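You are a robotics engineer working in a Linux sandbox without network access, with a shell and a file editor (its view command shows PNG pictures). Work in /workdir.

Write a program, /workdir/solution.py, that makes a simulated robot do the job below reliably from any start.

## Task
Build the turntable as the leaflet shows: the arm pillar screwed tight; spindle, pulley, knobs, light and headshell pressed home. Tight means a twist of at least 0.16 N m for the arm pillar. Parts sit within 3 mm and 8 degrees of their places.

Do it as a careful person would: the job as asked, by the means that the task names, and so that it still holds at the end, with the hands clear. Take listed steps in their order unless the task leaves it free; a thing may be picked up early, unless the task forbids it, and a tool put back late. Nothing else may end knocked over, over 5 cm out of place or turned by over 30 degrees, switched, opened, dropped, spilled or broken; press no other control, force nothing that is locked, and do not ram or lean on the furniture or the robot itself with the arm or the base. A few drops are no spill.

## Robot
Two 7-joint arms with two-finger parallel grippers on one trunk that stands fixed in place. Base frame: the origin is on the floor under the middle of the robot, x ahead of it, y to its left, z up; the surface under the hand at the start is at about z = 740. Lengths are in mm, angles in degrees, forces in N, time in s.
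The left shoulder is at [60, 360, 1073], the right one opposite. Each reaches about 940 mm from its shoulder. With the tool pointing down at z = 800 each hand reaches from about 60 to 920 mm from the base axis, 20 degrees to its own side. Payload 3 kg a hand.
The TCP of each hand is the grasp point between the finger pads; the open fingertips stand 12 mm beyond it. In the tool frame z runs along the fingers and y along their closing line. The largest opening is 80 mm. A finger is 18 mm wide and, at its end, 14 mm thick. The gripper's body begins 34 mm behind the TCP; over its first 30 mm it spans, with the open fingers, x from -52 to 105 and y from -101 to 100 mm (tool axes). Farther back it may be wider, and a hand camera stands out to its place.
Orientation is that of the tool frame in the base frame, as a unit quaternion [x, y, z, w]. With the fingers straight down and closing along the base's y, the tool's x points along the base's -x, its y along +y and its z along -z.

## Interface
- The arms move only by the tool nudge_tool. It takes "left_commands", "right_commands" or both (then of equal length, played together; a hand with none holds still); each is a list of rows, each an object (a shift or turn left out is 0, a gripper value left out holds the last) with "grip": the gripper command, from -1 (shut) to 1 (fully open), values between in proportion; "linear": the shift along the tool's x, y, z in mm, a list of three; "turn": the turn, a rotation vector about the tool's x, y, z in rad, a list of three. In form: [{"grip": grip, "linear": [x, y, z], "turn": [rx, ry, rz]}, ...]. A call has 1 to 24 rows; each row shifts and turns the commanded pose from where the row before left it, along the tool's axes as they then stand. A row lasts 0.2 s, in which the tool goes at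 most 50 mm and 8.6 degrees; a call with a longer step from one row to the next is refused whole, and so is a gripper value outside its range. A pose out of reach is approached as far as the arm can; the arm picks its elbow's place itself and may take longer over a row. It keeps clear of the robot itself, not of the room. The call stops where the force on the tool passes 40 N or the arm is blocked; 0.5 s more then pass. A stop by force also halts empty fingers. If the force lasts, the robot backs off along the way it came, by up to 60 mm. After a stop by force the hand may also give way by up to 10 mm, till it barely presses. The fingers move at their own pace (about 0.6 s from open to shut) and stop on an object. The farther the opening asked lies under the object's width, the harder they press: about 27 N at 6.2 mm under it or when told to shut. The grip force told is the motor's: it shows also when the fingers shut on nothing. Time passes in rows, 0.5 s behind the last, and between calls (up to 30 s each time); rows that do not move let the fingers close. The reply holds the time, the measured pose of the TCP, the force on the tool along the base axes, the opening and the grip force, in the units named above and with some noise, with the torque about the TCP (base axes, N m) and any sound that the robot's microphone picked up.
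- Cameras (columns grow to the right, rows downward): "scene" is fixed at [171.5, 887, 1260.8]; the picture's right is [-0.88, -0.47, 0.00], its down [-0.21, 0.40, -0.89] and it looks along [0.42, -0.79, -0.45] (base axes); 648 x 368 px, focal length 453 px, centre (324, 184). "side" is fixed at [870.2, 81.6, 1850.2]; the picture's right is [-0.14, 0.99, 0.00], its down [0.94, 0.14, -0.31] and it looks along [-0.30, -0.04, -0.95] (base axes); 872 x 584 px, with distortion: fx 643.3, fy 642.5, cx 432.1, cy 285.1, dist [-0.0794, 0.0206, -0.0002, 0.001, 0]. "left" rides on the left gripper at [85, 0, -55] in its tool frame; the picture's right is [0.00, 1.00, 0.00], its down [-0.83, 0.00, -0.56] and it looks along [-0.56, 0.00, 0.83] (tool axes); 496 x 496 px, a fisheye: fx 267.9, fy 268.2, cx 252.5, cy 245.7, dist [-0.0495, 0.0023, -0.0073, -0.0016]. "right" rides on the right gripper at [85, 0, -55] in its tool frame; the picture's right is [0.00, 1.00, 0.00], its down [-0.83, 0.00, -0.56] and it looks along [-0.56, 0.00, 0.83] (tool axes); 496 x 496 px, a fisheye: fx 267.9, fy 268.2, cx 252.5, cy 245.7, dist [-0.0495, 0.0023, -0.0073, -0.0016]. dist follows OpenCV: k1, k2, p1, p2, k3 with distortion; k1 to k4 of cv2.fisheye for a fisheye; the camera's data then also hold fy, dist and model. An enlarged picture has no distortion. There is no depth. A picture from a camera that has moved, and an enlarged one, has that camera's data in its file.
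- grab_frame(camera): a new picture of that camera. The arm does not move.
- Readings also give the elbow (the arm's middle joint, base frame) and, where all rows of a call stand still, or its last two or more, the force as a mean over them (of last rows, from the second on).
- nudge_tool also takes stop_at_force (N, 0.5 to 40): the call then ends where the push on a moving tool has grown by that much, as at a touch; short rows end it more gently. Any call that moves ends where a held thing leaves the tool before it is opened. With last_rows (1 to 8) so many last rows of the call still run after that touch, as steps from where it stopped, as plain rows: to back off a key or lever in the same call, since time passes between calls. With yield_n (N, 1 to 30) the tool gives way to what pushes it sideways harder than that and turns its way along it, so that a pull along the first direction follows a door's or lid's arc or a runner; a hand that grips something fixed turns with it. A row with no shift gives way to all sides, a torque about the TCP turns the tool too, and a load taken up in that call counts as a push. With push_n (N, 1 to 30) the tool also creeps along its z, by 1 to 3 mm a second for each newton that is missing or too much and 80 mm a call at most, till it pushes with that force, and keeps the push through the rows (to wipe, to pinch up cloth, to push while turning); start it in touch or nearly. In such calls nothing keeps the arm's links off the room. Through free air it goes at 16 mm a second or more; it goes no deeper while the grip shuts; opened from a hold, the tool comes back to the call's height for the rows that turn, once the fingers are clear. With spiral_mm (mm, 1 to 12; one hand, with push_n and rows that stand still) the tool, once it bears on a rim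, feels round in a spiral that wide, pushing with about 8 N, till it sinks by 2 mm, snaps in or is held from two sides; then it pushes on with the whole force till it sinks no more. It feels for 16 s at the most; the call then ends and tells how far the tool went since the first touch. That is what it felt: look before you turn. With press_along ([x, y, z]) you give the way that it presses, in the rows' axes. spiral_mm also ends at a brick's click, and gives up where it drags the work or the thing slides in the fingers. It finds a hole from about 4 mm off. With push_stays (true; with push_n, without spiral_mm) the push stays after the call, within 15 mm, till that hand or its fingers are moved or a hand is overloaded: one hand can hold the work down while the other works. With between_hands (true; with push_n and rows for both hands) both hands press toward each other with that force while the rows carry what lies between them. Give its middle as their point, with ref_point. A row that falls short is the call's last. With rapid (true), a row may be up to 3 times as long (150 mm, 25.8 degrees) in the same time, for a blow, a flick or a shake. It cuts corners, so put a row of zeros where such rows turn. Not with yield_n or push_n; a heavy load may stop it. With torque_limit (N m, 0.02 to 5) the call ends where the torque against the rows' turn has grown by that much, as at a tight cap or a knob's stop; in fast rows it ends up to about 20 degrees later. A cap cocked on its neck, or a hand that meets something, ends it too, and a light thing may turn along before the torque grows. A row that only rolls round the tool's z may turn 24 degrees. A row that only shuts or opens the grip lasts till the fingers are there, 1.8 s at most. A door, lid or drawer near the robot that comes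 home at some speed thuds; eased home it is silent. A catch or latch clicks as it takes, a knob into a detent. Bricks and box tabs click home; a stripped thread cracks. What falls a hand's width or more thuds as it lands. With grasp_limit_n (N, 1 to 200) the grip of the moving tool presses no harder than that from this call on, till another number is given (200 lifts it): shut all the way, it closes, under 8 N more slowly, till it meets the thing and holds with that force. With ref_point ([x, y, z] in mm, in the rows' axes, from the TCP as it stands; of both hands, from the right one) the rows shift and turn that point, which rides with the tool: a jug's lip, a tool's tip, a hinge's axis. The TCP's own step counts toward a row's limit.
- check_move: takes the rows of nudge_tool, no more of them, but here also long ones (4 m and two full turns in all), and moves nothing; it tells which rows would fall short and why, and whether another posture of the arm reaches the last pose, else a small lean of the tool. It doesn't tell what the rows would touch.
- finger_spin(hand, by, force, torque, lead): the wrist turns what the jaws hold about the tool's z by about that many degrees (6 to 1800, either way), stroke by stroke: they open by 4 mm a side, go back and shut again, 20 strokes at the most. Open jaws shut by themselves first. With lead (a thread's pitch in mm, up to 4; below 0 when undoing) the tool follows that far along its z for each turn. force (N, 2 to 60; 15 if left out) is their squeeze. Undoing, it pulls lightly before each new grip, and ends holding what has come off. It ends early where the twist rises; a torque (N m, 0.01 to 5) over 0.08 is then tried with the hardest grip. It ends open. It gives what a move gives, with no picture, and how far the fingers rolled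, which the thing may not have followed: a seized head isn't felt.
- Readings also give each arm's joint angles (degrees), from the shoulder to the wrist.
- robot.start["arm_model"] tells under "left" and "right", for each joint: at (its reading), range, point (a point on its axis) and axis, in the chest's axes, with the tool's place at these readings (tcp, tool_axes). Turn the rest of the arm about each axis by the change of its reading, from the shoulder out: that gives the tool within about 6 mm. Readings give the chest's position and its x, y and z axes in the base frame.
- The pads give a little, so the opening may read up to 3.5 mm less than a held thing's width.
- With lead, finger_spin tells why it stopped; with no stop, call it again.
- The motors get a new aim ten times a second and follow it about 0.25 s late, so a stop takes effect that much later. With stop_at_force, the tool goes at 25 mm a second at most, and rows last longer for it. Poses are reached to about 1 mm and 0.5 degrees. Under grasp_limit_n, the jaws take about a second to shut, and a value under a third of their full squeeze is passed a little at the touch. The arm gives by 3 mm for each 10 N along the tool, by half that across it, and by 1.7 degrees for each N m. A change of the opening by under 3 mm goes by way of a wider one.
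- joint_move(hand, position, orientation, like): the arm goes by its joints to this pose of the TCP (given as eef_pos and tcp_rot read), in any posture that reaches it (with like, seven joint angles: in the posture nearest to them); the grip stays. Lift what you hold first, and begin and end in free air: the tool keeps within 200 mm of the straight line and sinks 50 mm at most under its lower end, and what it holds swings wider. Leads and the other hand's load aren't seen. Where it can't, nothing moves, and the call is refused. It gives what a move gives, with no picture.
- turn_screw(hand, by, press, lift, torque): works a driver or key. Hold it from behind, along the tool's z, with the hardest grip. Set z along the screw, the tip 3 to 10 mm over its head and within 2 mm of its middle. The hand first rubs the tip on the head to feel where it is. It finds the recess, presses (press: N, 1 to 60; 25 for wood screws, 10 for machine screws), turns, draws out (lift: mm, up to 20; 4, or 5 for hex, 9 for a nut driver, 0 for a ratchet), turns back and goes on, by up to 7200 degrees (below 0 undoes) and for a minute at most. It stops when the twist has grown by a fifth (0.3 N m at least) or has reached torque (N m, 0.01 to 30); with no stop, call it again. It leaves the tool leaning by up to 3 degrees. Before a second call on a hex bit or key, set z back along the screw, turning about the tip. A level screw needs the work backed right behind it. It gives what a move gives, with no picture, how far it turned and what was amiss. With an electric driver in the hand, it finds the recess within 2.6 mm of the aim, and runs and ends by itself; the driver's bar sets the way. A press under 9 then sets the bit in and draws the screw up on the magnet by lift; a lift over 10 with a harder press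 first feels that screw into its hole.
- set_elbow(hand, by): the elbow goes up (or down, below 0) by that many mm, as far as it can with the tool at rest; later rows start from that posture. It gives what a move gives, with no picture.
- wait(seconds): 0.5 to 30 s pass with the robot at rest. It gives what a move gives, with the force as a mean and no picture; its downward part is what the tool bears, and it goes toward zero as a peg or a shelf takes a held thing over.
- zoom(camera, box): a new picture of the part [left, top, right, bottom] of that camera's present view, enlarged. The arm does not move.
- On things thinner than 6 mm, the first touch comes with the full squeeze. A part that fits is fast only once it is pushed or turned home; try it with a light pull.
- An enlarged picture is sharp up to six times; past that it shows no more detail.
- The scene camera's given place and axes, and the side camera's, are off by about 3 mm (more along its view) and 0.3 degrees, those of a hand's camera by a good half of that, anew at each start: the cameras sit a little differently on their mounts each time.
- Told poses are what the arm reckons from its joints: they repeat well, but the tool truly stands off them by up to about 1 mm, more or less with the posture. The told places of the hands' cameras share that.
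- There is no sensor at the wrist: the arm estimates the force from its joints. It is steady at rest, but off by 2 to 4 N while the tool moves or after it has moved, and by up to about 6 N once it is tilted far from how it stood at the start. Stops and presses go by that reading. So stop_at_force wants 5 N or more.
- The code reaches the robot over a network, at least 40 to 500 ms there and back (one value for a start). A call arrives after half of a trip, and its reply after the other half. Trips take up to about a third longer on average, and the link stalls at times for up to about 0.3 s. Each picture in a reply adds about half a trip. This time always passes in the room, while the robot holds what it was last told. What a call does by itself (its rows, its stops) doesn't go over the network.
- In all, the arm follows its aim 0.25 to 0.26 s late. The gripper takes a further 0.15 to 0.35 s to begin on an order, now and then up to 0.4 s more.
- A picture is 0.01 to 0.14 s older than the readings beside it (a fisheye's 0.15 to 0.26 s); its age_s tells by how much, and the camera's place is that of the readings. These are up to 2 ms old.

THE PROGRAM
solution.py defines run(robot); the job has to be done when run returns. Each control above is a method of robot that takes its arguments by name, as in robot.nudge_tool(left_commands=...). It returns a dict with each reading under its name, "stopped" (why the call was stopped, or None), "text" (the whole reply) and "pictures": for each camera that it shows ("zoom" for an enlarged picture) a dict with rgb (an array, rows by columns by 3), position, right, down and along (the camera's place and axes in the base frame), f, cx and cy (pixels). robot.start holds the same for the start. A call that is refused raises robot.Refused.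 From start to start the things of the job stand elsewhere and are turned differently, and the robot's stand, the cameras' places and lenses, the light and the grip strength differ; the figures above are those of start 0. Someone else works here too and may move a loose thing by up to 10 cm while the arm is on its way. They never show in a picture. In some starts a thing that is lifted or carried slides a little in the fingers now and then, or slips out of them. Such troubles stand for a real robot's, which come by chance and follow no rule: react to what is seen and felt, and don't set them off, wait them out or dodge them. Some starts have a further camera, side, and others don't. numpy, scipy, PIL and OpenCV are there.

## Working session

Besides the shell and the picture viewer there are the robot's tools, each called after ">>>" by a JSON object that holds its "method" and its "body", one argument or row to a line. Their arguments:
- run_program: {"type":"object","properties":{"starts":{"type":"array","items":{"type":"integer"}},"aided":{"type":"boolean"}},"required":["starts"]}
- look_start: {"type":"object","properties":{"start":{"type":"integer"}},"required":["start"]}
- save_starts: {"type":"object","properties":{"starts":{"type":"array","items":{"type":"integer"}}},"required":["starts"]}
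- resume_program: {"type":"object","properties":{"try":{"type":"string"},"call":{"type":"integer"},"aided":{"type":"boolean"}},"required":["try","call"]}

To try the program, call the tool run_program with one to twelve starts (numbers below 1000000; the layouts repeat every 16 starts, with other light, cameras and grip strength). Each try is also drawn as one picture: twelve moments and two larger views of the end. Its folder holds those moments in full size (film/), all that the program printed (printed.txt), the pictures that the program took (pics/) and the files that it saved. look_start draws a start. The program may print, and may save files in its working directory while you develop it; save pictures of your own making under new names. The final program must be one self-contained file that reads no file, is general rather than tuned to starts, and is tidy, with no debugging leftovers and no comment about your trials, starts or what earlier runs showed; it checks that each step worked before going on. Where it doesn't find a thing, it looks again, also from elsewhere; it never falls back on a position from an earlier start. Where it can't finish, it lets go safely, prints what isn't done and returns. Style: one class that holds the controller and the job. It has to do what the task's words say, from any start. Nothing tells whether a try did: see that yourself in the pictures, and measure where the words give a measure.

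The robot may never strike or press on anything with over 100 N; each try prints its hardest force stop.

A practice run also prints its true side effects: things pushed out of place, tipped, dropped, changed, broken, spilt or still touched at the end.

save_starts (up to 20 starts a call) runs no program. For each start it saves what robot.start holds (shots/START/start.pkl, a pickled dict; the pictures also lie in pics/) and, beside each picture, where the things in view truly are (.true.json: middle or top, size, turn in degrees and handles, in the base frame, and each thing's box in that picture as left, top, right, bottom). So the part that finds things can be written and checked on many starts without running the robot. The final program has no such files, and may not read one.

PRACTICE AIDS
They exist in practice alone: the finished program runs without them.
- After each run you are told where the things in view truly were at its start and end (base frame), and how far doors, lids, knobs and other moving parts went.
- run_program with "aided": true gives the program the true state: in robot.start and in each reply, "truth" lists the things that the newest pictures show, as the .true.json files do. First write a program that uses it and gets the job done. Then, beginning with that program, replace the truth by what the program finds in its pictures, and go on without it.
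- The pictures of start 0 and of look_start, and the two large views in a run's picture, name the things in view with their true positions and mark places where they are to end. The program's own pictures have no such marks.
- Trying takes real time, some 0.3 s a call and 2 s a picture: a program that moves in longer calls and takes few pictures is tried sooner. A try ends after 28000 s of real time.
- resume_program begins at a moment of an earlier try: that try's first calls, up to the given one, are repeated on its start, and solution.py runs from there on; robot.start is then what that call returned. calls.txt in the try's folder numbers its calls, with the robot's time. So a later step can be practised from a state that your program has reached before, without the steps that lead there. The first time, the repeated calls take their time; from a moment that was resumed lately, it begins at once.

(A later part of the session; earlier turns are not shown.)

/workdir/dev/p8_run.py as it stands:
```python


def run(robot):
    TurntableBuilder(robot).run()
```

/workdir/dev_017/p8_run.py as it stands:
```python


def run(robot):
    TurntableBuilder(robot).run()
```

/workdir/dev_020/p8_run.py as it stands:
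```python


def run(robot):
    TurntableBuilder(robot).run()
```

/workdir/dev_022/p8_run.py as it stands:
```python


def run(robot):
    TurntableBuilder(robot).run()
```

```bash
cd /workdir && cat build.sh && wc -l dev/p*.py && cat dev/p7_job*
```

```text
#!/bin/bash
cd /workdir; cat dev/p0_head.py dev/p1_geom.py dev/p2_vis.py dev/p2b_find.py dev/p3_models.py dev/p4_ctl.py dev/p5_find.py dev/p6_plan.py dev/p7_job.py "${@:-dev/p8_run.py}" > solution.py; python3 -c "
import solution"
    23 dev/p0_head.py
   214 dev/p1_geom.py
   140 dev/p2_vis.py
    84 dev/p2b_find.py
   247 dev/p3_models.py
   215 dev/p4_ctl.py
   266 dev/p5_find.py
   193 dev/p5_old.py
   212 dev/p6_plan.py
   279 dev/p7_job.py
     4 dev/p8_run.py
    24 dev/plinth_ba.py
    17 dev/prof.py
    24 dev/prof2.py
  1942 total

    # ------------------------------------------------------------ handling parts

    def pick(self, name, plan):
        """Measure a part from close by, grasp it and check the hold."""
        part, hand, grasp = PARTS[name], plan.hand, plan.grasp
        self.make_ready(hand)
        self.place[name] = plan.source
        self.grip(hand, grasp.opening)
        tips = apply(plan.source @ grasp.take, FINGERTIPS)
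        top, views = apply(plan.source, part.cloud)[:, 2].max() - tips[:, 2].min(), []
        for rise, reach in ((top + 45, 7), (top + 8, 2)):
            above = shifted(self.place[name] @ grasp.take, UP * rise)
            if views:
                self.move(hand, above)
            else:
                self.travel(hand, above)
            views.append(self.look_at(hand, name, self.place[name], reach + 3))
            self.measure_part(name, views, reach)
        goal = self.place[name] @ grasp.take
        self.settle(hand, shifted(goal, UP * rise))
        try:
            self.move(hand, goal, pace=6, stop_at_force=7)
        except Setback:
            raise Missing(f"the hand met something on its way down to the {name}") from None
        self.settle(hand, goal)
        self.measure_part(name, [self.look_at(hand, name, self.place[name], 6)], 2)
        self.grip(hand, 0)
        width = grasp.width if grasp.firm else np.clip(self.opening(hand), 7, grasp.width + 4)
        if not self.fills(hand, width):
            self.grip(hand, grasp.opening)
            raise Missing(f"the {name} is not in the hand")
        off = inv(self.tool(hand)) @ goal
        off[1, 3] = 0
        self.held = Data(name=name, hand=hand, pose=off @ inv(grasp.hold), width=width, tries=0,
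                         opening=letting_go(name, grasp), source=self.place.pop(name))
        self.measure_held((1.0, 0.3, 0.1, 0.3, 0.5, 1.5 if part.turns else 0.01))

    def tool_for(self, where, offset=(0, 0, 0)):
        """The pose of the hand that brings the held part to a pose, shifted by an offset."""
        return shifted(where, offset) @ inv(self.held.pose)

    def line_up(self, seat):
        """Bring the held part before its seat, given in the plinth's frame."""
        part, hand = PARTS[self.held.name], self.held.hand

        def before_seat(rise):
            return self.tool_for(self.place["plinth"] @ shifted(seat, -(part.entry + 5) * part.way), UP * rise)

        mouth = apply(self.place["plinth"], part.mouth)
        self.travel(hand, self.viewpoint(hand, before_seat(35), mouth))
        self.measure_plinth(hand)
        self.measure_mount(self.held.name, self.look_past(hand, mouth, 28))
        self.measure_held(SLIDING, 10)
        self.travel(hand, before_seat(35))
        self.move(hand, before_seat(0), pace=6, stop_at_force=7)
        self.settle(hand, before_seat(0))

    def advance(self, hand, home, way, limit, beyond, entry=0.0, rim_limit=math.inf):
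        """Feel toward a pose in short steps until the push reaches a limit; returns how far off it is then."""
        self.slide(hand, 0 * way)
        at_rest = self.force(hand)
        for _ in range(60):
            off = home[:3, 3] - self.tool(hand)[:3, 3]
            left, push = off @ way, (at_rest - self.force(hand)) @ way
            if push > min(limit, 5 if self.latched else rim_limit if left > 0.88 * entry else limit):
                break
            free = push < 3 and 7 < left < entry - 3
            steer = 0.3 * (off - left * way) * (push < 2 and left > entry - 1)
            if left < 0.5 - beyond or self.slide(hand, way * min(4.0 if free else 1.5, left + beyond) + steer):
                break
        if push > 2:
            self.slide(hand, -way * (push - 1) / STIFFNESS)
        return left

    def insert(self, seat):
        """Lower the held part home, feeling round for the opening where it bears on the rim."""
        name, hand, part = self.held.name, self.held.hand, PARTS[self.held.name]
        home, limit = self.tool_for(self.place["plinth"] @ seat), 15 if part.fit == "press" else 7
        left = self.advance(hand, home, -UP, limit, 5, part.entry)
        if left > (7.5 if part.fit == "screw" else 3) and not self.latched:
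            self.nudge(hand, [{}, {}], push_n=8, spiral_mm=3.5, press_along=(-self.tool(hand)[2, :3]).tolist())
            left = self.advance(hand, home, -UP, limit, 5)
        if not self.latched and left > part.entry - 4:
            self.slide(hand, UP * (part.entry + 5 - left))
            raise Setback(f"the {name} does not go in")

    def insert_sideways(self, seat):
        """Slide the held part home. The plinth gives way to a hard push, so back off from the rim and aim anew."""
        name, hand, part = self.held.name, self.held.hand, PARTS[self.held.name]
        plinth, snaps = self.place["plinth"], not part.slides
        way = plinth[:3, :3] @ part.way
        for aside, rise in ((0, 0), (0, -1.1), (0, 1.1), (1.1, 0), (-1.1, 0), (0, -2.2), (0, 2.2)):
            home = self.tool_for(plinth @ shifted(seat, (aside, 0, rise)))
            left = self.advance(hand, home, way, 10 if snaps else 7, 3.5 * snaps, part.entry, rim_limit=4.5)
            if self.latched or (left < 2 and not snaps):
                return
            self.slide(hand, -way * (part.entry + 6 - left))
            if left < 0.65 * part.entry:
                break
        raise Setback(f"the {name} does not go in")

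    def screw_tight(self, hand):
        """Turn the pillar down its stud; returns whether the twist came to well over what is asked."""
        before, wrist, twist = self.tool(hand), self.state[hand + "_joint angles"][6], 0.0
        for _ in range(4):
            stopped = self.call("finger_spin", hand=hand, by=1800, force=20, torque=TWIST, lead=1.25)["stopped"] or ""
            told = re.search(r"([\d.]+) N m", stopped)
            twist = TWIST if "torque asked for" in stopped else float(told.group(1)) if told else 0.0
            if twist >= 0.2:
                break
        wound = SIDES[hand] * (self.state[hand + "_joint angles"][6] - wrist)
        wound += wrap(hand_angles(self.tool(hand))[0] - hand_angles(before)[0] - wound)
        self.nudge(hand, [{"turn": [0, 0, math.radians(wound) / 24]}] * 24)
        return twist >= 0.2

    def release(self, where):
        """Let the held part go where it is and lift the hand clear; returns False for a pillar that is not tight."""
        held, self.held = self.held, None
        self.place[held.name], self.last_known[held.name] = where, where[:3, 3]
        tight = True
        if PARTS[held.name].fit == "screw" and self.near_seat(held.name, where):
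            tight = self.screw_tight(held.hand)
        self.grip(held.hand, held.opening)
        self.move(held.hand, shifted(self.tool(held.hand), CLEAR * UP), pace=10)
        return tight

    def put_down(self, where):
        """Set the held part down, away from its seat."""
        hand = self.held.hand
        self.travel(hand, self.tool_for(where, UP * 30))
        self.measure_held(SLIDING, 10)
        self.move(hand, self.tool_for(where, UP * 16), pace=6, stop_at_force=7)
        self.advance(hand, self.tool_for(where), -UP, 4, 6)
        self.doubtful.add(self.held.name)
        self.release(where)

    def press_on(self, name, hand):
        """Press a part home from above with the shut fingertips."""
        top = self.place[name] @ pose((0, 0, PARTS[name].cloud[:, 2].max()))
        home = hand_pose(top[:3, 3] + UP * 9, hand_angles(self.tool(hand))[0])
        self.travel(hand, shifted(home, UP * (PARTS[name].entry + 8)))
        self.grip(hand, 0)
        self.advance(hand, home, -UP, 25, 6, PARTS[name].entry + 8)
        self.move(hand, shifted(self.tool(hand), CLEAR * UP), pace=10)
        self.grip(hand, PARTS[name].opening)

    def ease(self, hand, name, offset):
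        """Come down on a fitted part again, pinch it and shift it by an offset in the plinth's frame."""
        above, opening = self.tool(hand), PARTS[name].opening + 14
        self.grip(hand, opening)
        try:
            self.move(hand, shifted(above, -CLEAR * UP), pace=6, stop_at_force=7)
            self.grip(hand, 0)
            self.slide(hand, self.place["plinth"][:3, :3] @ offset, pace=1.5, stop_at_force=7)
        finally:
            self.grip(hand, opening)
            self.move(hand, above, pace=10)

    def sits(self, hand, name, seat):
        """Whether a part that was let go is home. Where it is nearly so, it is first pressed or eased the rest."""
        part = PARTS[name]

        def short():
            return -self.measure_seated(hand, name, seat) @ part.way

        out = short()
        if part.slides:
            for _ in range(2):
                if abs(out) > 1.2:
                    self.ease(hand, name, out * part.way)
                    out = short()
            return abs(out) < 2.5
        if not self.latched and (out > 2.5 or (part.fit == "press" and out <= 2.5)):
            self.press_on(name, hand)
            out = short()
        return out < 2.5 or (self.latched and not out > 6)

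    def fit_held(self):
        """Fit the held part to the plinth and check that it sits."""
        name, hand, seat = self.held.name, self.held.hand, self.held.seat
        if not self.near_seat(name, self.in_hand()):
            self.latched = False
            self.line_up(seat)
        (self.insert_sideways if PARTS[name].sideways else self.insert)(seat)
        if not self.release(self.place["plinth"] @ seat):
            raise Missing(f"the {name} does not get tight")
        if not self.sits(hand, name, seat):
            raise Missing(f"the {name} does not sit in its seat")
        self.fitted.append(name)

    def straighten_tonearm(self):
        """Bring the headshell back over its place where the work on the tonearm has swung it aside."""
        name, seat = "headshell", PARTS["headshell"].seat
        where = self.place["plinth"] @ seat
        plan = self.plan(name, where, [where], [grasp for grasp in grasps(name, 30) if grasp.opening > 40])
        if plan.cost == math.inf:
            return
        self.make_ready(plan.hand)
        self.grip(plan.hand, plan.grasp.opening)
        self.travel(plan.hand, shifted(where @ plan.grasp.hold, CLEAR * UP))
        for allowed in (1.5, 2.0, 2.0):
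            self.measure_plinth(plan.hand)
            if not abs(self.measure_seated(plan.hand, name, seat, 7)[0]) > allowed:
                return
            self.settle(plan.hand, shifted(self.place[name] @ plan.grasp.hold, CLEAR * UP))
            self.ease(plan.hand, name, np.zeros(3))

    # ------------------------------------------------------------ the job

    def install(self, name):
        """Do the next thing that brings a part nearer to its seat."""
        if self.held:
            self.held.tries += 1
            if self.held.tries > 3:
                self.put_down(self.resting_place())
            else:
                self.fit_held()
            return
        if name in self.doubtful:
            self.locate(name)
        plan, final = self.next_leg(name)
        if plan.cost == math.inf:
            raise Missing(f"there is no way to take the {name} to its seat")
        self.pick(name, plan)
        self.held.seat = inv(self.place["plinth"]) @ plan.target
        if not final:
            self.held.tries = math.inf
            self.put_down(plan.target)

    def persevere(self, name):
        """Work on a part till it is fitted; after a setback look again and try anew. Returns whether it worked."""
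        setbacks, lost, self.latched = [], not self.surveys, False
        for _ in range(30):
            try:
                if lost:
                    self.survey()
                    self.doubtful.update([name] if setbacks else [])
                    lost = False
                self.install(name)
            except Setback as setback:
                print(f"Setback: {setback}.")
                setbacks.append(str(setback))
                lost = lost or isinstance(setback, Missing)
                if len(setbacks) > 11 or setbacks.count(setbacks[-1]) > 4:
                    break
            if name in self.fitted:
                return True
        return False

    def build(self):
        """Fit the parts in the leaflet's order."""
        for hand in SIDES:
            self.calibrate(hand)
        if all(self.persevere(name) for name in PARTS):
            for _ in range(3):
                with contextlib.suppress(Setback):
                    self.straighten_tonearm()
                    break

    def finish(self):
        """Set down what is still held, take the hands clear and tell what is not done."""
        for last_try in (False, False, True):
            with contextlib.suppress(Setback):
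                if self.held and last_try:
                    self.slide(self.held.hand, UP * (TABLE - self.in_hand()[2, 3]), stop_at_force=6)
                    self.release(self.in_hand())
                elif self.held:
                    self.put_down(self.resting_place())
                for hand in SIDES:
                    self.park(hand)
        undone = [name for name in PARTS if name not in self.fitted]
        print("Not fitted: " + ", ".join(undone) + "." if undone else "The turntable is built.")

    def run(self):
        try:
            self.build()
        finally:
            self.finish()
```

```bash
cd /workdir && cat dev/p4_ctl.py dev/p0_head.py dev/p8_run.py
```

```text
# ---------------------------------------------------------------- the robot and the job

class Setback(Exception):
    """A step did not go as planned."""


class Missing(Setback):
    """A thing is not where it was believed to be."""


class TurntableBuilder:
    """Drives both arms and builds the turntable."""

    def __init__(self, robot):
        self.robot = robot
        self.state = dict(robot.start)
        self.lens = {hand: robot.start["pictures"][hand] for hand in SIDES}
        self.posture = {hand: robot.start[hand + "_joint angles"] for hand in SIDES}
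        chest = pose(robot.start["chest position"], np.transpose(robot.start["chest axes"]))
        self.shoulder = {hand: apply(chest, robot.start["arm_model"][hand]["point"][1]) for hand in SIDES}
        self.camera_error = {hand: np.zeros(3) for hand in SIDES}
        self.place = {}
        self.leaflets = []
        self.table_front = 0.0
        self.table_points = []
        self.surveys = 0
        self.views = []
        self.doubtful = set()
        self.last_known = {}
        self.awkward = []
        self.fitted = []
        self.held = None
        self.latched = False

    # ------------------------------------------------------------ readings and motion

    def call(self, control, **arguments):
        """Use a control of the robot, and keep its readings and what was heard."""
        try:
            reply = getattr(self.robot, control)(**arguments)
        except self.robot.Refused as refusal:
            raise Setback(f"{control} was refused: {refusal}") from None
        self.state.update(reply)
        for sound in re.findall("snap|pop", str(reply.get("heard"))):
            self.latched = sound == "snap"
        return reply

    def tool(self, hand):
        return pose(self.state[hand + "_eef_pos"], Rotation.from_quat(self.state[hand + "_tcp_rot"]).as_matrix())

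    def opening(self, hand):
        return self.state[hand + "_grip_width"]

    def force(self, hand):
        return np.array(self.state[hand + "_ft_force"], float)

    def wrist_turn(self, hand, tool):
        """The last joint's angle for a pose, counted from the middle of its range."""
        x, y, _ = (self.shoulder[hand] - tool[:3, 3]) @ tool[:3, :3]
        return wrap(SIDES[hand] * math.degrees(math.atan2(y, x)) + 45)

    def stretch(self, hand, tool):
        """The distance from the shoulder to the wrist for a pose."""
        x, y, z = (self.shoulder[hand] - tool[:3, 3]) @ tool[:3, :3]
        return math.hypot(math.hypot(x, y) - 88, z + 207)

    def askew(self, hand):
        """Whether an arm's elbow has swung out."""
        return abs(self.state[hand + "_joint angles"][2]) > 30

    def coordinates(self, hand, tool):
        """Position and angles of a pose, with the yaw unwrapped to the span that the wrist can sweep."""
        x, y, _ = tool[:3, 3] - self.shoulder[hand]
        about = math.degrees(math.atan2(y, x)) + SIDES[hand] * (self.wrist_turn(hand, tool) - 45)
        yaw, tilt, roll = hand_angles(tool)
        return np.r_[tool[:3, 3], about + wrap(yaw - about), tilt, roll]

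    def path(self, hand, route, pace, eased=False):
        """Poses at most `pace` mm apart from the present one through those of a route."""
        poses = [self.tool(hand)]
        for goal in route:
            start, end = self.coordinates(hand, poses[-1]), self.coordinates(hand, goal)
            need = max(norm((end - start)[:3]) / pace, norm((end - start)[3:]) / np.clip(pace / 3, 2, 8), 1e-3)
            weights = np.ones(math.ceil(need))
            if eased and need > 1:
                weights = np.r_[0.3, 0.7, weights[1:], 0.7, 0.3]
            for x, y, z, *angles in start + np.outer(np.cumsum(weights) / weights.sum(), end - start):
                poses.append(hand_pose((x, y, z), *angles))
        return poses

    def nudge(self, hand, rows, **options):
        """Play some rows; returns why they were stopped, or None. A part that leaves the hand is a setback."""
        stopped = None
        for first in range(0, len(rows), 24):
            stopped = self.call("nudge_tool", **{hand + "_commands": rows[first:first + 24]}, **options)["stopped"]
            if self.holds(hand) and not self.fills(hand, self.held.width):
                self.last_known[self.held.name] = self.in_hand()[:3, 3]
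                lost, self.held = self.held, None
                self.grip(hand, lost.opening)
                raise Missing(f"the {lost.name} has slipped from the {hand} hand")
            if stopped:
                break
        return stopped

    def move(self, hand, *route, pace=45.0, **options):
        """Move through free air."""
        poses = self.path(hand, route, pace, eased=True)
        stopped = self.nudge(hand, [row(inv(a) @ b) for a, b in zip(poses, poses[1:])], **options)
        if not stopped and max(gap(self.tool(hand), route[-1])) > 1.6:
            stopped = self.nudge(hand, [{}] * 3)
        if stopped or max(gap(self.tool(hand), route[-1])) > 5:
            self.awkward.append(route[-1])
            raise Setback(f"the {hand} hand did not get where it should: {stopped or 'it fell short'}")

    def settle(self, hand, goal):
        """Take up what the arm fell short of a pose."""
        for _ in range(3):
            if max(gap(self.tool(hand), goal)) > 0.3:
                self.move(hand, goal, pace=12)

    def slide(self, hand, offset, pace=5.0, **options):
        """Shift the hand by an offset in the base frame and let it come to rest; returns why it stopped, or None."""
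        count = max(1, math.ceil(norm(offset) / pace))
        step = row(pose(offset @ self.tool(hand)[:3, :3] / count))
        return self.nudge(hand, [step] * count + [{}, {}], **options)

    def grip(self, hand, opening):
        self.nudge(hand, [{"grip": float(np.clip(opening / 40 - 1, -1, 1))}])

    def holds(self, hand):
        return self.held is not None and self.held.hand == hand

    def fills(self, hand, width):
        """Whether the opening of a hand is that of a grasp on something of a width."""
        return -4 < self.opening(hand) - width < 2.5

    def load(self, hand):
        """A cloud of points over what a hand holds, in the tool frame."""
        return apply(self.held.pose, CLOUDS[self.held.name]) if self.holds(hand) else np.zeros((0, 3))

    def in_hand(self):
        """The pose of the held part in the base frame."""
        return self.tool(self.held.hand) @ self.held.pose

    # ------------------------------------------------------------ what is known of the table

    def solids(self, *left_out):
        """The solids of all known things but some, in the base frame."""
        return [s for name, where in self.place.items() if name not in left_out for s in moved(SHAPES[name], where)]

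    def leaflet_cloud(self):
        """A cloud of points over the leaflets and the wall behind them."""
        cloud = np.vstack([np.zeros((0, 3))] + [apply(where, LEAFLET_STAND) for where in self.leaflets])
        return np.vstack([cloud, WALL + (cloud[:, 0].max(initial=1010) + 8, 0, 0)])

    def cloud(self, *left_out):
        """A cloud of points over the plinth, the holder and the parts but some, in the base frame."""
        clouds = [apply(where, CLOUDS[name]) for name, where in self.place.items() if name not in left_out]
        return np.vstack([np.zeros((0, 3))] + clouds)

    def assembly(self):
        """The plinth with all that is fitted, in the plinth's frame."""
        return PLINTH + [s for name in self.fitted for s in moved(PARTS[name].shape, PARTS[name].seat)]

    def set_plinth(self, where):
        self.place["plinth"] = where
        for name in self.fitted:
            self.place[name] = where @ PARTS[name].seat

    # ------------------------------------------------------------ seeing

    def look(self, hand, point, radius):
        """An enlarged picture from a hand's camera of a ball round a point."""
        lens = self.lens[hand]
        local = CAMERA_AXES @ (apply(inv(self.tool(hand)), point) - CAMERA_AT)
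        angle = math.atan2(norm(local[:2]), local[2])
        bent = angle * np.polyval([*lens["dist"][::-1], 1], angle ** 2)
        middle = np.array([lens["cx"], lens["cy"]]) + lens["f"] * bent * unit(local[:2])
        half = max(30.0, lens["f"] * math.atan2(radius, norm(local)))
        size = np.array(lens["rgb"].shape[1::-1])
        middle = np.clip(middle, 20, size - 20)
        corners = np.r_[np.maximum(middle - half, 0), np.minimum(middle + half, size)]
        picture = self.call("zoom", camera=hand, box=[int(c) for c in corners])["pictures"]["zoom"]
        axes = np.array([picture["right"], picture["down"], picture["along"]])
        rotation = Rotation.from_matrix(axes.T @ CAMERA_AXES).as_matrix()
        tool = pose(picture["position"] - rotation @ CAMERA_AT, rotation)
        return Data(rgb=picture["rgb"], eye=apply(tool, CAMERA_AT + self.camera_error[hand]), axes=axes,
                    focal=picture["f"], centre=np.array([picture["cx"], picture["cy"]]), tensor=None, tool=tool,
                    screens=moved(fingers(self.opening(hand)) + [PALM], tool))

    def look_at(self, hand, name, where, margin):
        middle, radius = bounds(name, where)
        return self.look(hand, middle, radius + margin)

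    def look_past(self, hand, point, radius):
        """A picture in which the held part counts as something in the way."""
        view = self.look(hand, point, radius)
        if self.holds(hand):
            view.screens += moved(SHAPES[self.held.name], self.in_hand())
        return view

    def calibrate(self, hand):
        """Find how the hand's camera truly sits, from where it sees its own pads."""
        self.grip(hand, 40)
        self.nudge(hand, [{}])
        view = self.look(hand, self.tool(hand)[:3, 3], 38)
        view.screens = []
        pads = pad_edges(self.opening(hand))
        seen = search([view], pads, [view.tool], 4.5, 0.5, np.arange(-5, 5.1, 0.5))
        seen, share = refine([view], pads, seen, (3, 3, 3, 0.01, 0.01, 0.01), prior=view.tool)
        if share > 0.6:
            self.camera_error[hand] = -apply(inv(view.tool), seen[:3, 3])
        self.grip(hand, 80)
"""Builds the turntable kit with two arms.

The hand cameras survey the table, and models of the kit's parts are fitted to the edges in their pictures. Each part
is measured again from close by, grasped, measured in the hand and felt into its seat, in the leaflet's order; its
seating is checked before the next one. A part that was moved or has slipped is looked for anew and, if need be, set
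upright or handed over by way of the table. Lengths are in mm, angles in degrees, forces in N.
"""

import contextlib
import functools
import itertools
import math
import re
from operator import itemgetter
from types import SimpleNamespace as Data

import cv2
import numpy as np
from numpy.linalg import inv, norm
from scipy.ndimage import minimum_filter1d
from scipy.spatial import KDTree
from scipy.spatial.transform import Rotation



def run(robot):
    TurntableBuilder(robot).run()
```

```bash
cd /workdir && cat dev/p5_find.py
```

```text
    # ------------------------------------------------------------ finding things

    def scan(self, hand, point):
        """Two pictures of the table round a point, from above the leaflets."""
        for tilt in (-25, -15, 0, 10, 20):
            tool = hand_pose((0, 0, OVERHEAD + self.load(hand)[:, 2].max(initial=0)), 0, tilt)
            eye, along = apply(tool, CAMERA_AT), tool[:3, :3] @ CAMERA_ALONG
            tool[:2, 3] = point - (eye + along * (TABLE - eye[2]) / along[2])[:2]
            if self.stretch(hand, tool) < 690:
                break
        with contextlib.suppress(Setback):
            self.travel(hand, tool)
        return [self.look_past(hand, apply(self.tool(hand), CAMERA_AT + 350 * CAMERA_ALONG + (0, aside, 0)), 165)
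                for aside in (-115, 115)]

    def survey(self):
        """Look over the whole table, each time from other standpoints, and find all that is not in a hand."""
        shift = np.array([(0, 0), (55, -45), (-50, 50)][self.surveys % 3])
        self.surveys += 1
        self.views = []
        for hand, points in SURVEY.items():
            self.make_ready(hand)
            for point in points:
                self.views += self.scan(hand, point + shift)
        self.identify(self.views)

    def identify(self, views):
        """Find the large things in the pictures of a survey, and then the parts between them."""
        coarse = map_area(views, (200, -640), (1130, 1100), 2.5)
        across = np.median(edge_map(coarse, TABLE)[:64, 130:430, 0], axis=1)
        self.table_front = coarse.corner[0] + coarse.step * across.argmin()
        before, self.place, self.leaflets = self.place, {}, []
        for score, where in self.sightings(coarse, "leaflet", TABLE, np.eye(4), range(-140, -40, 2), 30):
            beside = [apply(inv(other), where[:3, 3]) for other in self.leaflets]
            if score > 0.6 and not any(y > (-60 if abs(x) < 400 else 150) for x, y, _ in beside):
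                self.leaflets.append(where)
        for name, shape, top in (("plinth", self.assembly(), PLINTH_HEIGHT), ("holder", HOLDER, HOLDER_HEIGHT)):
            guesses = candidates(coarse, SHAPES[name][:1], upright(0, 0, TABLE + top), range(0, 180, 2),
                                 self.ground(coarse) == TABLE, 3)
            score, where = max((self.judge(views, name, shape, spun(guess, angle))
                                for guess in guesses for angle in (0, 180)), key=itemgetter(0), default=(0, None))
            if score > 0.3:
                self.place[name] = where
        if "plinth" not in self.place:
            raise Missing("the plinth is not to be seen")
        self.set_plinth(self.place["plinth"])
        fine, found = map_area(views, *TABLE_AREA), []
        for name, part in PARTS.items():
            if name not in self.fitted and not (self.held and self.held.name == name):
                if name in IN_HOLDER and "holder" in self.place:
                    found.append((*self.judge(views, name, part.shape, self.place["holder"] @ IN_HOLDER[name]), name))
                yaws = range(0, 360 // len(part.turns), 12) if part.turns else (0,)
                found += [(*sighting, name) for sighting in self.sightings(fine, name, TABLE, np.eye(4), yaws, 12)]
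        self.doubtful = set(PARTS)
        for score, where, name in sorted(found, key=itemgetter(0), reverse=True):
            if score > 0.25 and name not in self.place and not self.taken(name, where):
                self.place[name] = where
                self.last_known.setdefault(name, where[:3, 3])
                if score > 0.45:
                    self.doubtful.remove(name)
        for name in before.keys() & PARTS.keys() - self.place.keys():
            self.place[name] = before[name]
        self.table_points += [where[:2, 3] for where in self.place.values()]

    def ground(self, area):
        """The height of the open level face in each cell of a map; 0 where something stands."""
        things = [(apply(where, LEAFLET_STAND), 0) for where in self.leaflets]
        things += [(apply(where, CLOUDS[name]), where[2, 3] + LEVEL_FACES[name] if name in LEVEL_FACES else 0)
                   for name, where in self.place.items()]
        heights = np.full(area.size, TABLE)
        heights[area.corner[0] + area.step * np.arange(len(heights)) < self.table_front + 15] = 0
        for cloud, height in sorted(things, key=lambda thing: thing[0][:, 2].max()):
            cells = np.round((cloud[:, 1::-1] - area.corner[::-1]) / area.step).astype(np.int32)
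            cv2.fillConvexPoly(heights, cv2.convexHull(cells), float(height))
        return heights

    def sightings(self, area, name, height, resting, yaws, count):
        """Scored poses at which a thing may rest on the faces at a height."""
        shape = SHAPES[name]
        guesses = candidates(area, shape, shifted(resting, UP * height), yaws, self.ground(area) == height, count)
        found = sorted((self.judge(area.views, name, shape, g) for g in guesses), key=itemgetter(0), reverse=True)
        if name in PARTS and len(yaws) > 1:
            found += [self.judge(area.views, name, shape, swung(where, bounds(name, where)[0], turn("z", angle)))
                      for _, where in found[:2] for angle in (90, 180, 270)]
        return found

    def seek(self, name, views, low, high, count):
        """Scored poses at which a part may be between two corners, however and on whatever it has come to rest."""
        part, plinth, radius = PARTS[name], self.place["plinth"], bounds(name, np.eye(4))[1]
        guesses = [plinth @ shifted(part.seat, -out * part.way) for out in np.arange(0, min(part.entry, 16), 2)]
        if name in IN_HOLDER and "holder" in self.place:
            guesses.append(self.place["holder"] @ IN_HOLDER[name])
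        found = [self.judge(views, name, part.shape, guess) for guess in guesses
                 if ((low < guess[:2, 3]) & (guess[:2, 3] < high)).all()]
        coarse = map_area(views, low, high, 5)
        heights = self.ground(coarse)
        for height in np.unique(heights[heights > 0]):
            spots = coarse.corner + coarse.step * np.argwhere(heights == height)
            area = map_area(views, spots.min(0) - radius - 5, spots.max(0) + radius + 5)
            for resting in resting_poses(name):
                yaws = np.arange(0, 360, min(300 / radius, 12)) if part.turns or lying(resting) else (0,)
                found += [(score * (0.92 if toppled(resting) else 1), where)
                          for score, where in self.sightings(area, name, height, resting, yaws, count)]
        return sorted((s for s in found if not self.taken(name, s[1])), key=itemgetter(0), reverse=True)

    def inspect(self, name, point):
        """Look closely at a spot from two sides; returns how well a part is seen there, and its pose."""
        radius, views = bounds(name, np.eye(4))[1], []
        hand, standpoints = self.standpoints(point, 125 + 1.5 * radius)
        self.make_ready(hand)
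        self.grip(hand, 80)
        for tool in standpoints:
            self.travel(hand, tool)
            views.append(self.look(hand, point, radius + 22))
        found = self.seek(name, views, point[:2] - 15, point[:2] + 15, 3) or [(0.0, None)]
        if 0.13 < found[0][0] < CERTAIN and np.ptp(CLOUDS[name][:, 2]) > 50:
            found += self.propped(name, views, next((w for _, w in found if lying(w)), found[0][1]))
        return max(found, key=itemgetter(0))

    def propped(self, name, views, guess):
        """Scored poses of a long part along the line of a guess, with one end raised on something."""
        middle, screens, found = bounds(name, guess)[0], self.solids(name), []
        heading = math.degrees(math.atan2(guess[1, 2], guess[0, 2]))
        for end, roll, lean in itertools.product((0, 180), (0, 90) if PARTS[name].turns else (0,), range(40, 141, 20)):
            where = pose(middle, turn("z", heading + end) @ turn("y", lean) @ turn("z", roll))
            where = shifted(where, middle - bounds(name, where)[0])
            for step, reach, swing in ((3, 27, 7), (1, 3, 3)):
                guesses = [swung(where, bounds(name, where)[0], turn("zyz", (-heading, dip, heading + yaw)))
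                           for yaw, dip in itertools.product((-swing, 0, swing), repeat=2)]
                where = search(views, SHAPES[name], guesses, reach, step, step * np.arange(-4, 5), 3, screens)
            score, where = self.judge(views, name, SHAPES[name], where, resting=False)
            cloud = apply(where, CLOUDS[name])
            if cloud[:, 2].min() > TABLE - 3 and all(inside(solid, cloud, 2.0).mean() < 0.1 for solid in screens):
                found.append((0.75 * score, where))
        return found

    def likely_spots(self, name):
        """Where to look for a part: where it is believed to be, then where the last survey shows its like."""
        if name in self.place:
            yield bounds(name, self.place.pop(name))[0]
        near = self.last_known.get(name, self.place["plinth"][:3, 3])
        for reach, count in ((220, 3), (1500, 4)):
            corners = np.clip([near[:2] - reach, near[:2] + reach], *TABLE_AREA)
            found = [(score / math.hypot(1, norm(where[:3, 3] - near) / 150), bounds(name, where)[0])
                     for score, where in self.seek(name, self.views, *corners, 10) if score > 0.1]
            spots = []
            for _, spot in sorted(found, key=itemgetter(0), reverse=True):
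                if all(norm(spot - other) > 20 for other in spots):
                    spots.append(spot)
            yield from spots[:count]

    def locate(self, name):
        """Make sure where and how a part lies, by close looks at the likeliest spots."""
        best, seen = (0.0, None), []
        for spot in self.likely_spots(name):
            if all(norm(spot - other) > 15 for other in seen):
                seen.append(spot)
                with contextlib.suppress(Setback):
                    best = max(best, self.inspect(name, spot), key=itemgetter(0))
            if best[0] > CERTAIN:
                break
        if best[0] < LIKELY:
            raise Missing(f"the {name} is not to be seen")
        self.place[name], self.last_known[name] = best[1], best[1][:3, 3]
        self.doubtful.remove(name)

    def judge(self, views, name, shape, guess, resting=True):
        """Fit a thing near a guess; returns how well its outline and colour agree with the pictures, and its pose."""
        middle, radius = bounds(name, guess)
        if radius < 70:
            views, spacing, window = best_views(views, middle, radius, 3), 1.5, 1.5
        else:
            marks = apply(guess, CLOUDS[name][::20])
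            views, spacing, window = [v for v in views if in_picture(v, project(v, marks)).mean() > 0.15], 5, 3
        if not views:
            return 0.0, guess
        screens = [solid for where in self.leaflets for solid in moved(LEAFLET_BOARD, where)]
        screens += self.solids(name) if name in PARTS else []
        turning = 0.01 if name in PARTS and not PARTS[name].turns and not lying(guess) else 5
        spread = (4, 4, 0.3, 0.1, 0.1, turning) if resting else (4, 4, 4, 5, 5, 5)
        where, share = refine(views, shape, guess, spread, window=window, spacing=spacing, screens=screens)
        if resting:
            where[2, 3] = np.clip(where[2, 3], guess[2, 3] - 0.7, guess[2, 3] + 0.7)
        if name == "arm rest":
            share /= ARM_REST_EDGES
        if name in HOLLOW and lean_of(where) > 160:
            share *= 0.5 + refine(views, shape[-1:], where, [0.1] * 6, screens=screens)[1]
        seen = colour_of(views, where, CLOUDS[name], screens + moved(shape[len(SHAPES[name]):], where))
        colours = np.linspace(COLOURS[name], WHITE if name == "headshell" and toppled(where) else COLOURS[name], 5)
        if norm(views[0].eye - middle) < 240:
            colours = np.vstack([colours, colours - HAND_SHADOW])
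        return share * math.exp(-0.5 * norm((seen - colours) / COLOUR_SPREAD, axis=1).min() ** 2), where

    def taken(self, name, where):
        """Whether a part at a pose would lie within another one."""
        if self.near_seat(name, where) and not toppled(where):
            return False
        cloud = apply(where, CLOUDS[name])
        return any(inside(solid, cloud, 1.0).any() for solid in self.solids("plinth", "holder")) or any(
            norm(bounds(other, at)[0] - bounds(name, where)[0]) < 14 for other, at in self.place.items())

    # ------------------------------------------------------------ measuring

    def measure_part(self, name, views, reach):
        """Fit a loose part near where it is believed to be; it may lean on something."""
        part, where, screens = PARTS[name], self.place[name], self.solids(name)
        turning = part.turns or lying(where)
        guesses = [spun(where, angle) for angle in ((0, -3, 3, -6, 6) if turning else (0,))]
        start = search(views, part.shape, guesses, reach, max(0.5, reach / 12), screens=screens)
        (where, share), (leaning, leaning_share) = (
            refine(views, part.shape, start, (3, 3, rise, lean, lean, 3 if turning else 0.01),
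                   screens=screens, spacing=part.spacing) for rise, lean in ((0.15, 0.2), (2, 4)))
        if max(share, leaning_share) < 0.25:
            raise Missing(f"the {name} is not where it was")
        self.place[name] = leaning if leaning_share > share + 0.12 else where

    def measure_held(self, spread, slid=0):
        """Fit the held part in the hand; it may have slid down by some millimetres and swung on the pads."""
        name, part = self.held.name, PARTS[self.held.name]
        view = self.look_at(self.held.hand, name, self.in_hand(), 6 + slid / 2)
        where = view.tool @ self.held.pose
        guesses = [view.tool @ pose((0, 0, 0), turn("y", angle)) @ self.held.pose
                   for angle in sorted(range(-slid, slid + 1, 2), key=abs)]
        start = search([view], part.shape, guesses, 0 if slid else 2, 0.5, np.arange(-slid, 0.1 + slid / 4, 0.5))
        seen, _ = refine([view], part.shape, start, spread, prior=where, axes=view.tool[:3, :3], spacing=part.spacing)
        self.held.pose = inv(view.tool) @ seen

    def measure_plinth(self, hand):
        """Fit the plinth with all that is on it."""
        where, shape, screens = self.place["plinth"], self.assembly(), self.solids("plinth", *self.fitted)
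        where = upright(*where[:2, 3], TABLE + PLINTH_HEIGHT, yaw_of(where))
        view = self.look_past(hand, apply(self.tool(hand), CAMERA_AT + 140 * CAMERA_ALONG), 105)
        start = search([view], shape, [spun(where, a) for a in (0, -1, 1)], 5, 0.6, spacing=4, screens=screens)
        seen, share = refine([view], shape, start, (3, 3, 0.05, 0.03, 0.03, 0.5), screens=screens, prior=where,
                             spacing=2.0, window=1.5)
        if share < 0.4:
            raise Missing("the plinth is not where it was")
        self.set_plinth(seen)

    def measure_mount(self, name, view, along=(0,)):
        """Shift the plinth so that what a part goes on matches a close picture. The tonearm may have swung."""
        where, shape, screens = self.place["plinth"], self.assembly(), self.solids("plinth", *self.fitted)
        if PARTS[name].sideways:
            shape = moved(SHAPES["tonearm"], PARTS["tonearm"].seat)
            shifts = sorted(itertools.product(np.arange(-4, 4.1, 0.4), along, [0]), key=norm)
            where = search([view], shape, [where @ pose(shift) for shift in shifts], 0, 0.4, (0,), 0.6, screens)
        seen, _ = refine([view], shape, where, (0.6, 0.6, 0.05, 0.01, 0.01, 0.01), screens=screens, spacing=0.6,
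                         window=0.8)
        self.set_plinth(seen)

    def measure_seated(self, hand, name, seat, aside=1):
        """How far a part is from its seat, along the plinth's axes; not a number where it is not seen there."""
        part, screens = PARTS[name], self.solids(name)
        view = self.look_at(hand, name, self.place["plinth"] @ seat, 26 if part.slides else 10)
        if part.slides:
            self.measure_mount(name, view, np.arange(-2, 2.1, 1))
        plinth = self.place["plinth"]
        guesses = [plinth @ shifted(seat, -out * part.way)
                   for out in np.arange(-7 if part.slides else -3, min(part.entry, 16) + 1, 1.0)]
        start = search([view], part.shape, guesses, aside, 1, screens=screens)
        spread = np.r_[np.where(part.way, 3, 0.5), 0.5, 0.5, 1 if part.turns else 0.01]
        seen, share = refine([view], part.shape, start, spread, axes=plinth[:3, :3], screens=screens,
                             spacing=part.spacing)
        off = apply(inv(plinth) @ seen, part.grasp) - apply(seat, part.grasp)
        return off if share > 0.25 else off * math.nan
```

```bash
cd /workdir && ls; ls runs 2>/dev/null | tail -12; grep -n "fell short" -r --include=printed.txt . | tail -8
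```

```text
build.sh
dev
dev_017
dev_020
dev_022
final_candidate.py
fm.py
lg.py
pics
res.sh
runs
shots
solution.py
start0
truth16.pkl
024_start10
025_start18
025_start19
025_start20
025_start44
026_start21
026_start22
026_start25
026_start26
026_start32
026_start60
027_start26
./runs/021_start28/printed.txt:10:Setback: the right hand did not get where it should: it fell short.
./runs/021_start28/printed.txt:11:Setback: the right hand did not get where it should: it fell short.
./runs/025_start18/printed.txt:1:Setback: the right hand did not get where it should: it fell short.
./runs/016_start1/printed.txt:3:Setback: the right hand did not get where it should: it fell short.
./runs/016_start1/printed.txt:4:Setback: the right hand did not get where it should: it fell short.
./runs/016_start1/printed.txt:5:Setback: the right hand did not get where it should: it fell short.
./runs/016_start1/printed.txt:6:Setback: the right hand did not get where it should: it fell short.
./runs/016_start1/printed.txt:7:Setback: the right hand did not get where it should: it fell short.
```

```bash
cd /workdir && cat dev/dbg.py | head -120; cat res.sh
```

```text
import pickle as _pickle, time as _time
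TRUE = {"turntable plinth": "plinth", "turntable parts holder": "holder"}
def true_pose(t):
    n = TRUE.get(t["name"], t["name"])
    if n not in SHAPES: return None, None
    x, y, _ = t["centre"]; z = t["foot_top_z"][0]
    yaw = t["yaw"] if n not in PARTS or PARTS[n].turns else 0
    if n == "plinth": z += 44
    if n == "holder": z += 20
    w = upright(x, y, z, yaw)
    if n == "tonearm": w = w @ pose((0, 30.5, 0))
    if n == "leaflet": w = w @ pose((0, -98, 0))
    return n, w
def r1(a, k=1): return np.round(np.asarray(a, float), k).tolist()

import sys as _sys
_refine = refine; _dbg = []
def refine(views, shape, start, spread, **o):
    w, share = _refine(views, shape, start, spread, **o)
    f = _sys._getframe(1)
    if f.f_code.co_name == "<genexpr>": f = f.f_back
    c, n = f.f_code.co_name, f.f_locals.get("name")
    label = {"calibrate": "pads", "measure_part": n, "measure_held": f"held {n}", "measure_seated": f"seated {n}", "measure_plinth": "plinth wide", "measure_mount": "plinth near"}.get(c)
    if label and _dbg: _dbg[-1].fit(label, views, shape, start, spread, w, share, **o)
    return w, share

class Debug(TurntableBuilder):
    def __init__(s, robot):
        _dbg.append(s)
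        super().__init__(robot); s.n = 0; s.truth = {}; s.raw = {}; s.k = 0; s.take(robot.start); s.logf = open("log.txt", "w"); s.t0 = _time.time(); s.c0 = _time.process_time(); s.bad = 0; s.states = {}
    def log(s, *a): print(f"#{s.n}", *a, file=s.logf, flush=True)
    def take(s, r):
        for t in r.get("truth") or []:
            n, w = true_pose(t)
            if n: s.truth[n] = w; s.raw[n] = t
    def call(s, control, **a):
        r = super().call(control, **a); s.n += 1; s.take(r)
        if r.get("stopped") or r.get("heard") or control == "finger_spin": s.log(f"  {control} stopped={str(r.get('stopped'))[:170]} heard={r.get('heard')}", r.get("fingers rolled", ""), [s.opening(h) for h in SIDES])
        if "spiral_mm" in a: s.log("  SPIRAL", [v for k, v in r.items() if "first touch" in k])
        return r
    def fit(s, label, views, shape, start, spread, w, share, **o):
        ref = o.get("prior", start); A = o.get("axes", np.eye(3))
        rot = Rotation.from_matrix(w[:3, :3] @ ref[:3, :3].T).as_rotvec(degrees=True) @ A
        s.k += 1; n = label.replace("held ", "").replace("seated ", "").replace(" wide", "").replace(" near", "")
        s.log(f"  f{s.k} {label}: {share:.2f} at {r1(w[:3,3])} d {r1((w[:3,3]-ref[:3,3])@A)} rot {r1(rot)}", f"err {r1(w[:3,3]-s.truth[n][:3,3])} tilt {s.raw[n]['tilt']}" if n in s.truth else "")
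        v = views[-1]; im = (255 * (v.rgb / 255.) ** .7).astype(np.uint8)
        p, _ = outline(v, shape, w, o.get("spacing", 1.0) * 1.5, o.get("screens", ()))
        for u in project(v, apply(w, p)): cv2.circle(im, (int(u[0] * 8), int(u[1] * 8)), 8, (0, 255, 0), -1, cv2.LINE_AA, 3)
        cv2.putText(im, f"{s.k} {label} {share:.2f}", (4, 20), 0, .7, (255, 255, 0), 2)
        cv2.imwrite(f"f{s.k:03d}.jpg", im[..., ::-1], [cv2.IMWRITE_JPEG_QUALITY, 85])
        return w, share
    def identify(s, views):
        _pickle.dump(([{k: v for k, v in vars(v).items() if k not in ('screens', 'tensor')} for v in views], s.truth, s.fitted), open(f"survey{s.surveys}.pkl", "wb"))
        t = _time.time(); super().identify(views)
        s.log(f"SURVEY {_time.time()-t:.0f}s", [r1(w[:2, 3], 0) for w in s.leaflets], "doubtful", sorted(s.doubtful - set(s.fitted)), "missing", [n for n in SHAPES if n not in s.place and n != "leaflet"], "off", [(n, r1(w[:3, 3] - s.truth[n][:3, 3])) for n, w in s.place.items() if n in s.truth and gap(w, s.truth[n])[0] > 4])
    def inspect(s, name, point):
        sc, w = super().inspect(name, point)
        s.log(f"  INSPECT {name} {r1(point,0)} -> {sc:.2f}", w is not None and (r1(bounds(name, w)[0]), round(lean_of(w))), {k: s.raw[name][k] for k in ("centre", "tilt", "yaw")} if name in s.raw else "")
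        return sc, w
    def seek(s, name, views, low, high, count):
        t = _time.time(); r = super().seek(name, views, low, high, count)
        _pickle.dump(([{k: v for k, v in vars(v).items() if k != 'tensor'} for v in views] if count < 5 else s.surveys, name, low, high, s.raw.get(name), {k: getattr(s, k) for k in KEEP}), open(f"seek{s.n}{chr(115) if count >= 5 else str()}.pkl", "wb"))
        s.log(f"  SEEK {name} {_time.time()-t:.0f}s", [(round(sc, 2), r1(bounds(name, w)[0], 0), round(lean_of(w))) for sc, w in r[:4]], {k: s.raw[name][k] for k in ("centre", "tilt")} if name in s.raw else "")
        return r
    def install(s, name):
        s.states[s.n] = _pickle.dumps({k: getattr(s, k) for k in KEEP}); _pickle.dump(s.states, open("states.pkl", "wb"))
        s.log(f"INSTALL {name} held={bool(s.held)} sim {s.state['time']:.0f} real {_time.time()-s.t0:.0f}")
        try: super().install(name)
        except Setback as e:
            s.log("SETBACK", e); s.bad = s.bad + 1 if re.search("not to be seen|no way", str(e)) else s.bad
            if s.bad > 2 or _time.process_time() - s.c0 > 1300: print("GUARD"); raise Done
            raise
    def measure_seated(s, hand, name, *a):
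        off = super().measure_seated(hand, name, *a); s.log("  SEATED", name, r1(off), "true", s.rel(name)); return off
    def rel(s, name):
        if name in s.truth and "plinth" in s.truth: return r1(apply(inv(s.truth["plinth"]), s.truth[name][:3, 3]) - PARTS[name].seat[:3, 3])
    def finish(s):
        super().finish()
        if s.truth:
            s.robot and s.call("grab_frame", camera="scene"); s.log("END", {n.split()[-1]: s.rel(n) for n in PARTS if s.rel(n) and max(map(abs, s.rel(n))) > 1.2})
    def next_leg(s, name):
        t = _time.time(); p, final = super().next_leg(name)
        if p.cost == math.inf: return p, final
        s.log(f"  {_time.time()-t:.0f}s lean {lean_of(p.source):.0f} -> {lean_of(p.target):.0f} width {p.grasp.width:.0f} open {p.grasp.opening:.0f}")
        s.log(f"  plan {p.hand} cost {p.cost:.1f} final {final}", r1(hand_angles(p.source @ p.grasp.take), 0), r1(hand_angles(p.target @ p.grasp.hold), 0), r1(p.grasp.take[:3, 3]), r1(p.source[:3, 3], 0), r1(p.target[:3, 3], 0)); return p, final
    def move(s, hand, *route, **o):
        try: super().move(hand, *route, **o)
        finally:
            t = s.tool(hand); d, a = gap(t, route[-1])
            print(hand, r1(t[:3, 3], 0), r1(hand_angles(t), 0), round(s.wrist_turn(hand, t)), round(s.stretch(hand, t)), r1(s.state[hand + "_joint angles"], 0), f"{d:.1f} {a:.1f}", file=open("moves.txt", "a"))
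    def advance(s, hand, home, way, *aa, **kk):
        line, cross, slide = [], [], s.slide
        def traced(*a, **k):
            r = slide(*a, **k); f = s.force(hand); e = home[:3, 3] - s.tool(hand)[:3, 3]; line.append((e @ way, f @ way)); cross.append(r1((e - (e @ way) * way) @ (np.eye(3) if abs(way[2]) > .5 else s.place['plinth'][:3, :3]))); return r
        s.slide = traced
        try: return super().advance(hand, home, way, *aa, **kk)
        finally:
            del s.slide; s.log("  advance", " ".join(f"{a:.1f}:{line[0][1]-b:.0f}" for a, b in line), "grip", s.opening(hand), s.state[hand + "_gripper_force"]); s.log("  cross", " ".join(f"{c[0]},{c[1] if abs(way[2]) > .5 else c[2]}" for c in cross[:9]))
KEEP = ("table_front", "doubtful", "last_known", "camera_error", "place", "leaflets", "table_points", "surveys", "awkward", "fitted", "held", "latched", "posture", "shoulder")

def revive(robot):
    robot.start.setdefault('pictures', {})
    for h in SIDES: robot.start['pictures'][h] = robot.grab_frame(camera=h)['pictures'][h]
    robot.start.setdefault('arm_model', {h: {'point': [0, [60, 360 * SIDES[h], 0]]} for h in SIDES})
    robot.start.update({k: v for k, v in robot.wait(seconds=0.5).items() if k != 'pictures'})

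class Done(Exception): pass
STOP_AT_SLIP = True
def run(robot):
    try: Debug(robot).run()
    except Done: pass
#!/bin/bash
# res.sh RUN CALL [UNTIL] [extra]
cd /workdir; printf '\nRUN, CALL, UNTIL = "%s", %s, "%s"\n' "$1" "$2" "$3" > /tmp/resargs.py; ./build.sh dev/dbg.py /tmp/resargs.py dev/res.py $4
```

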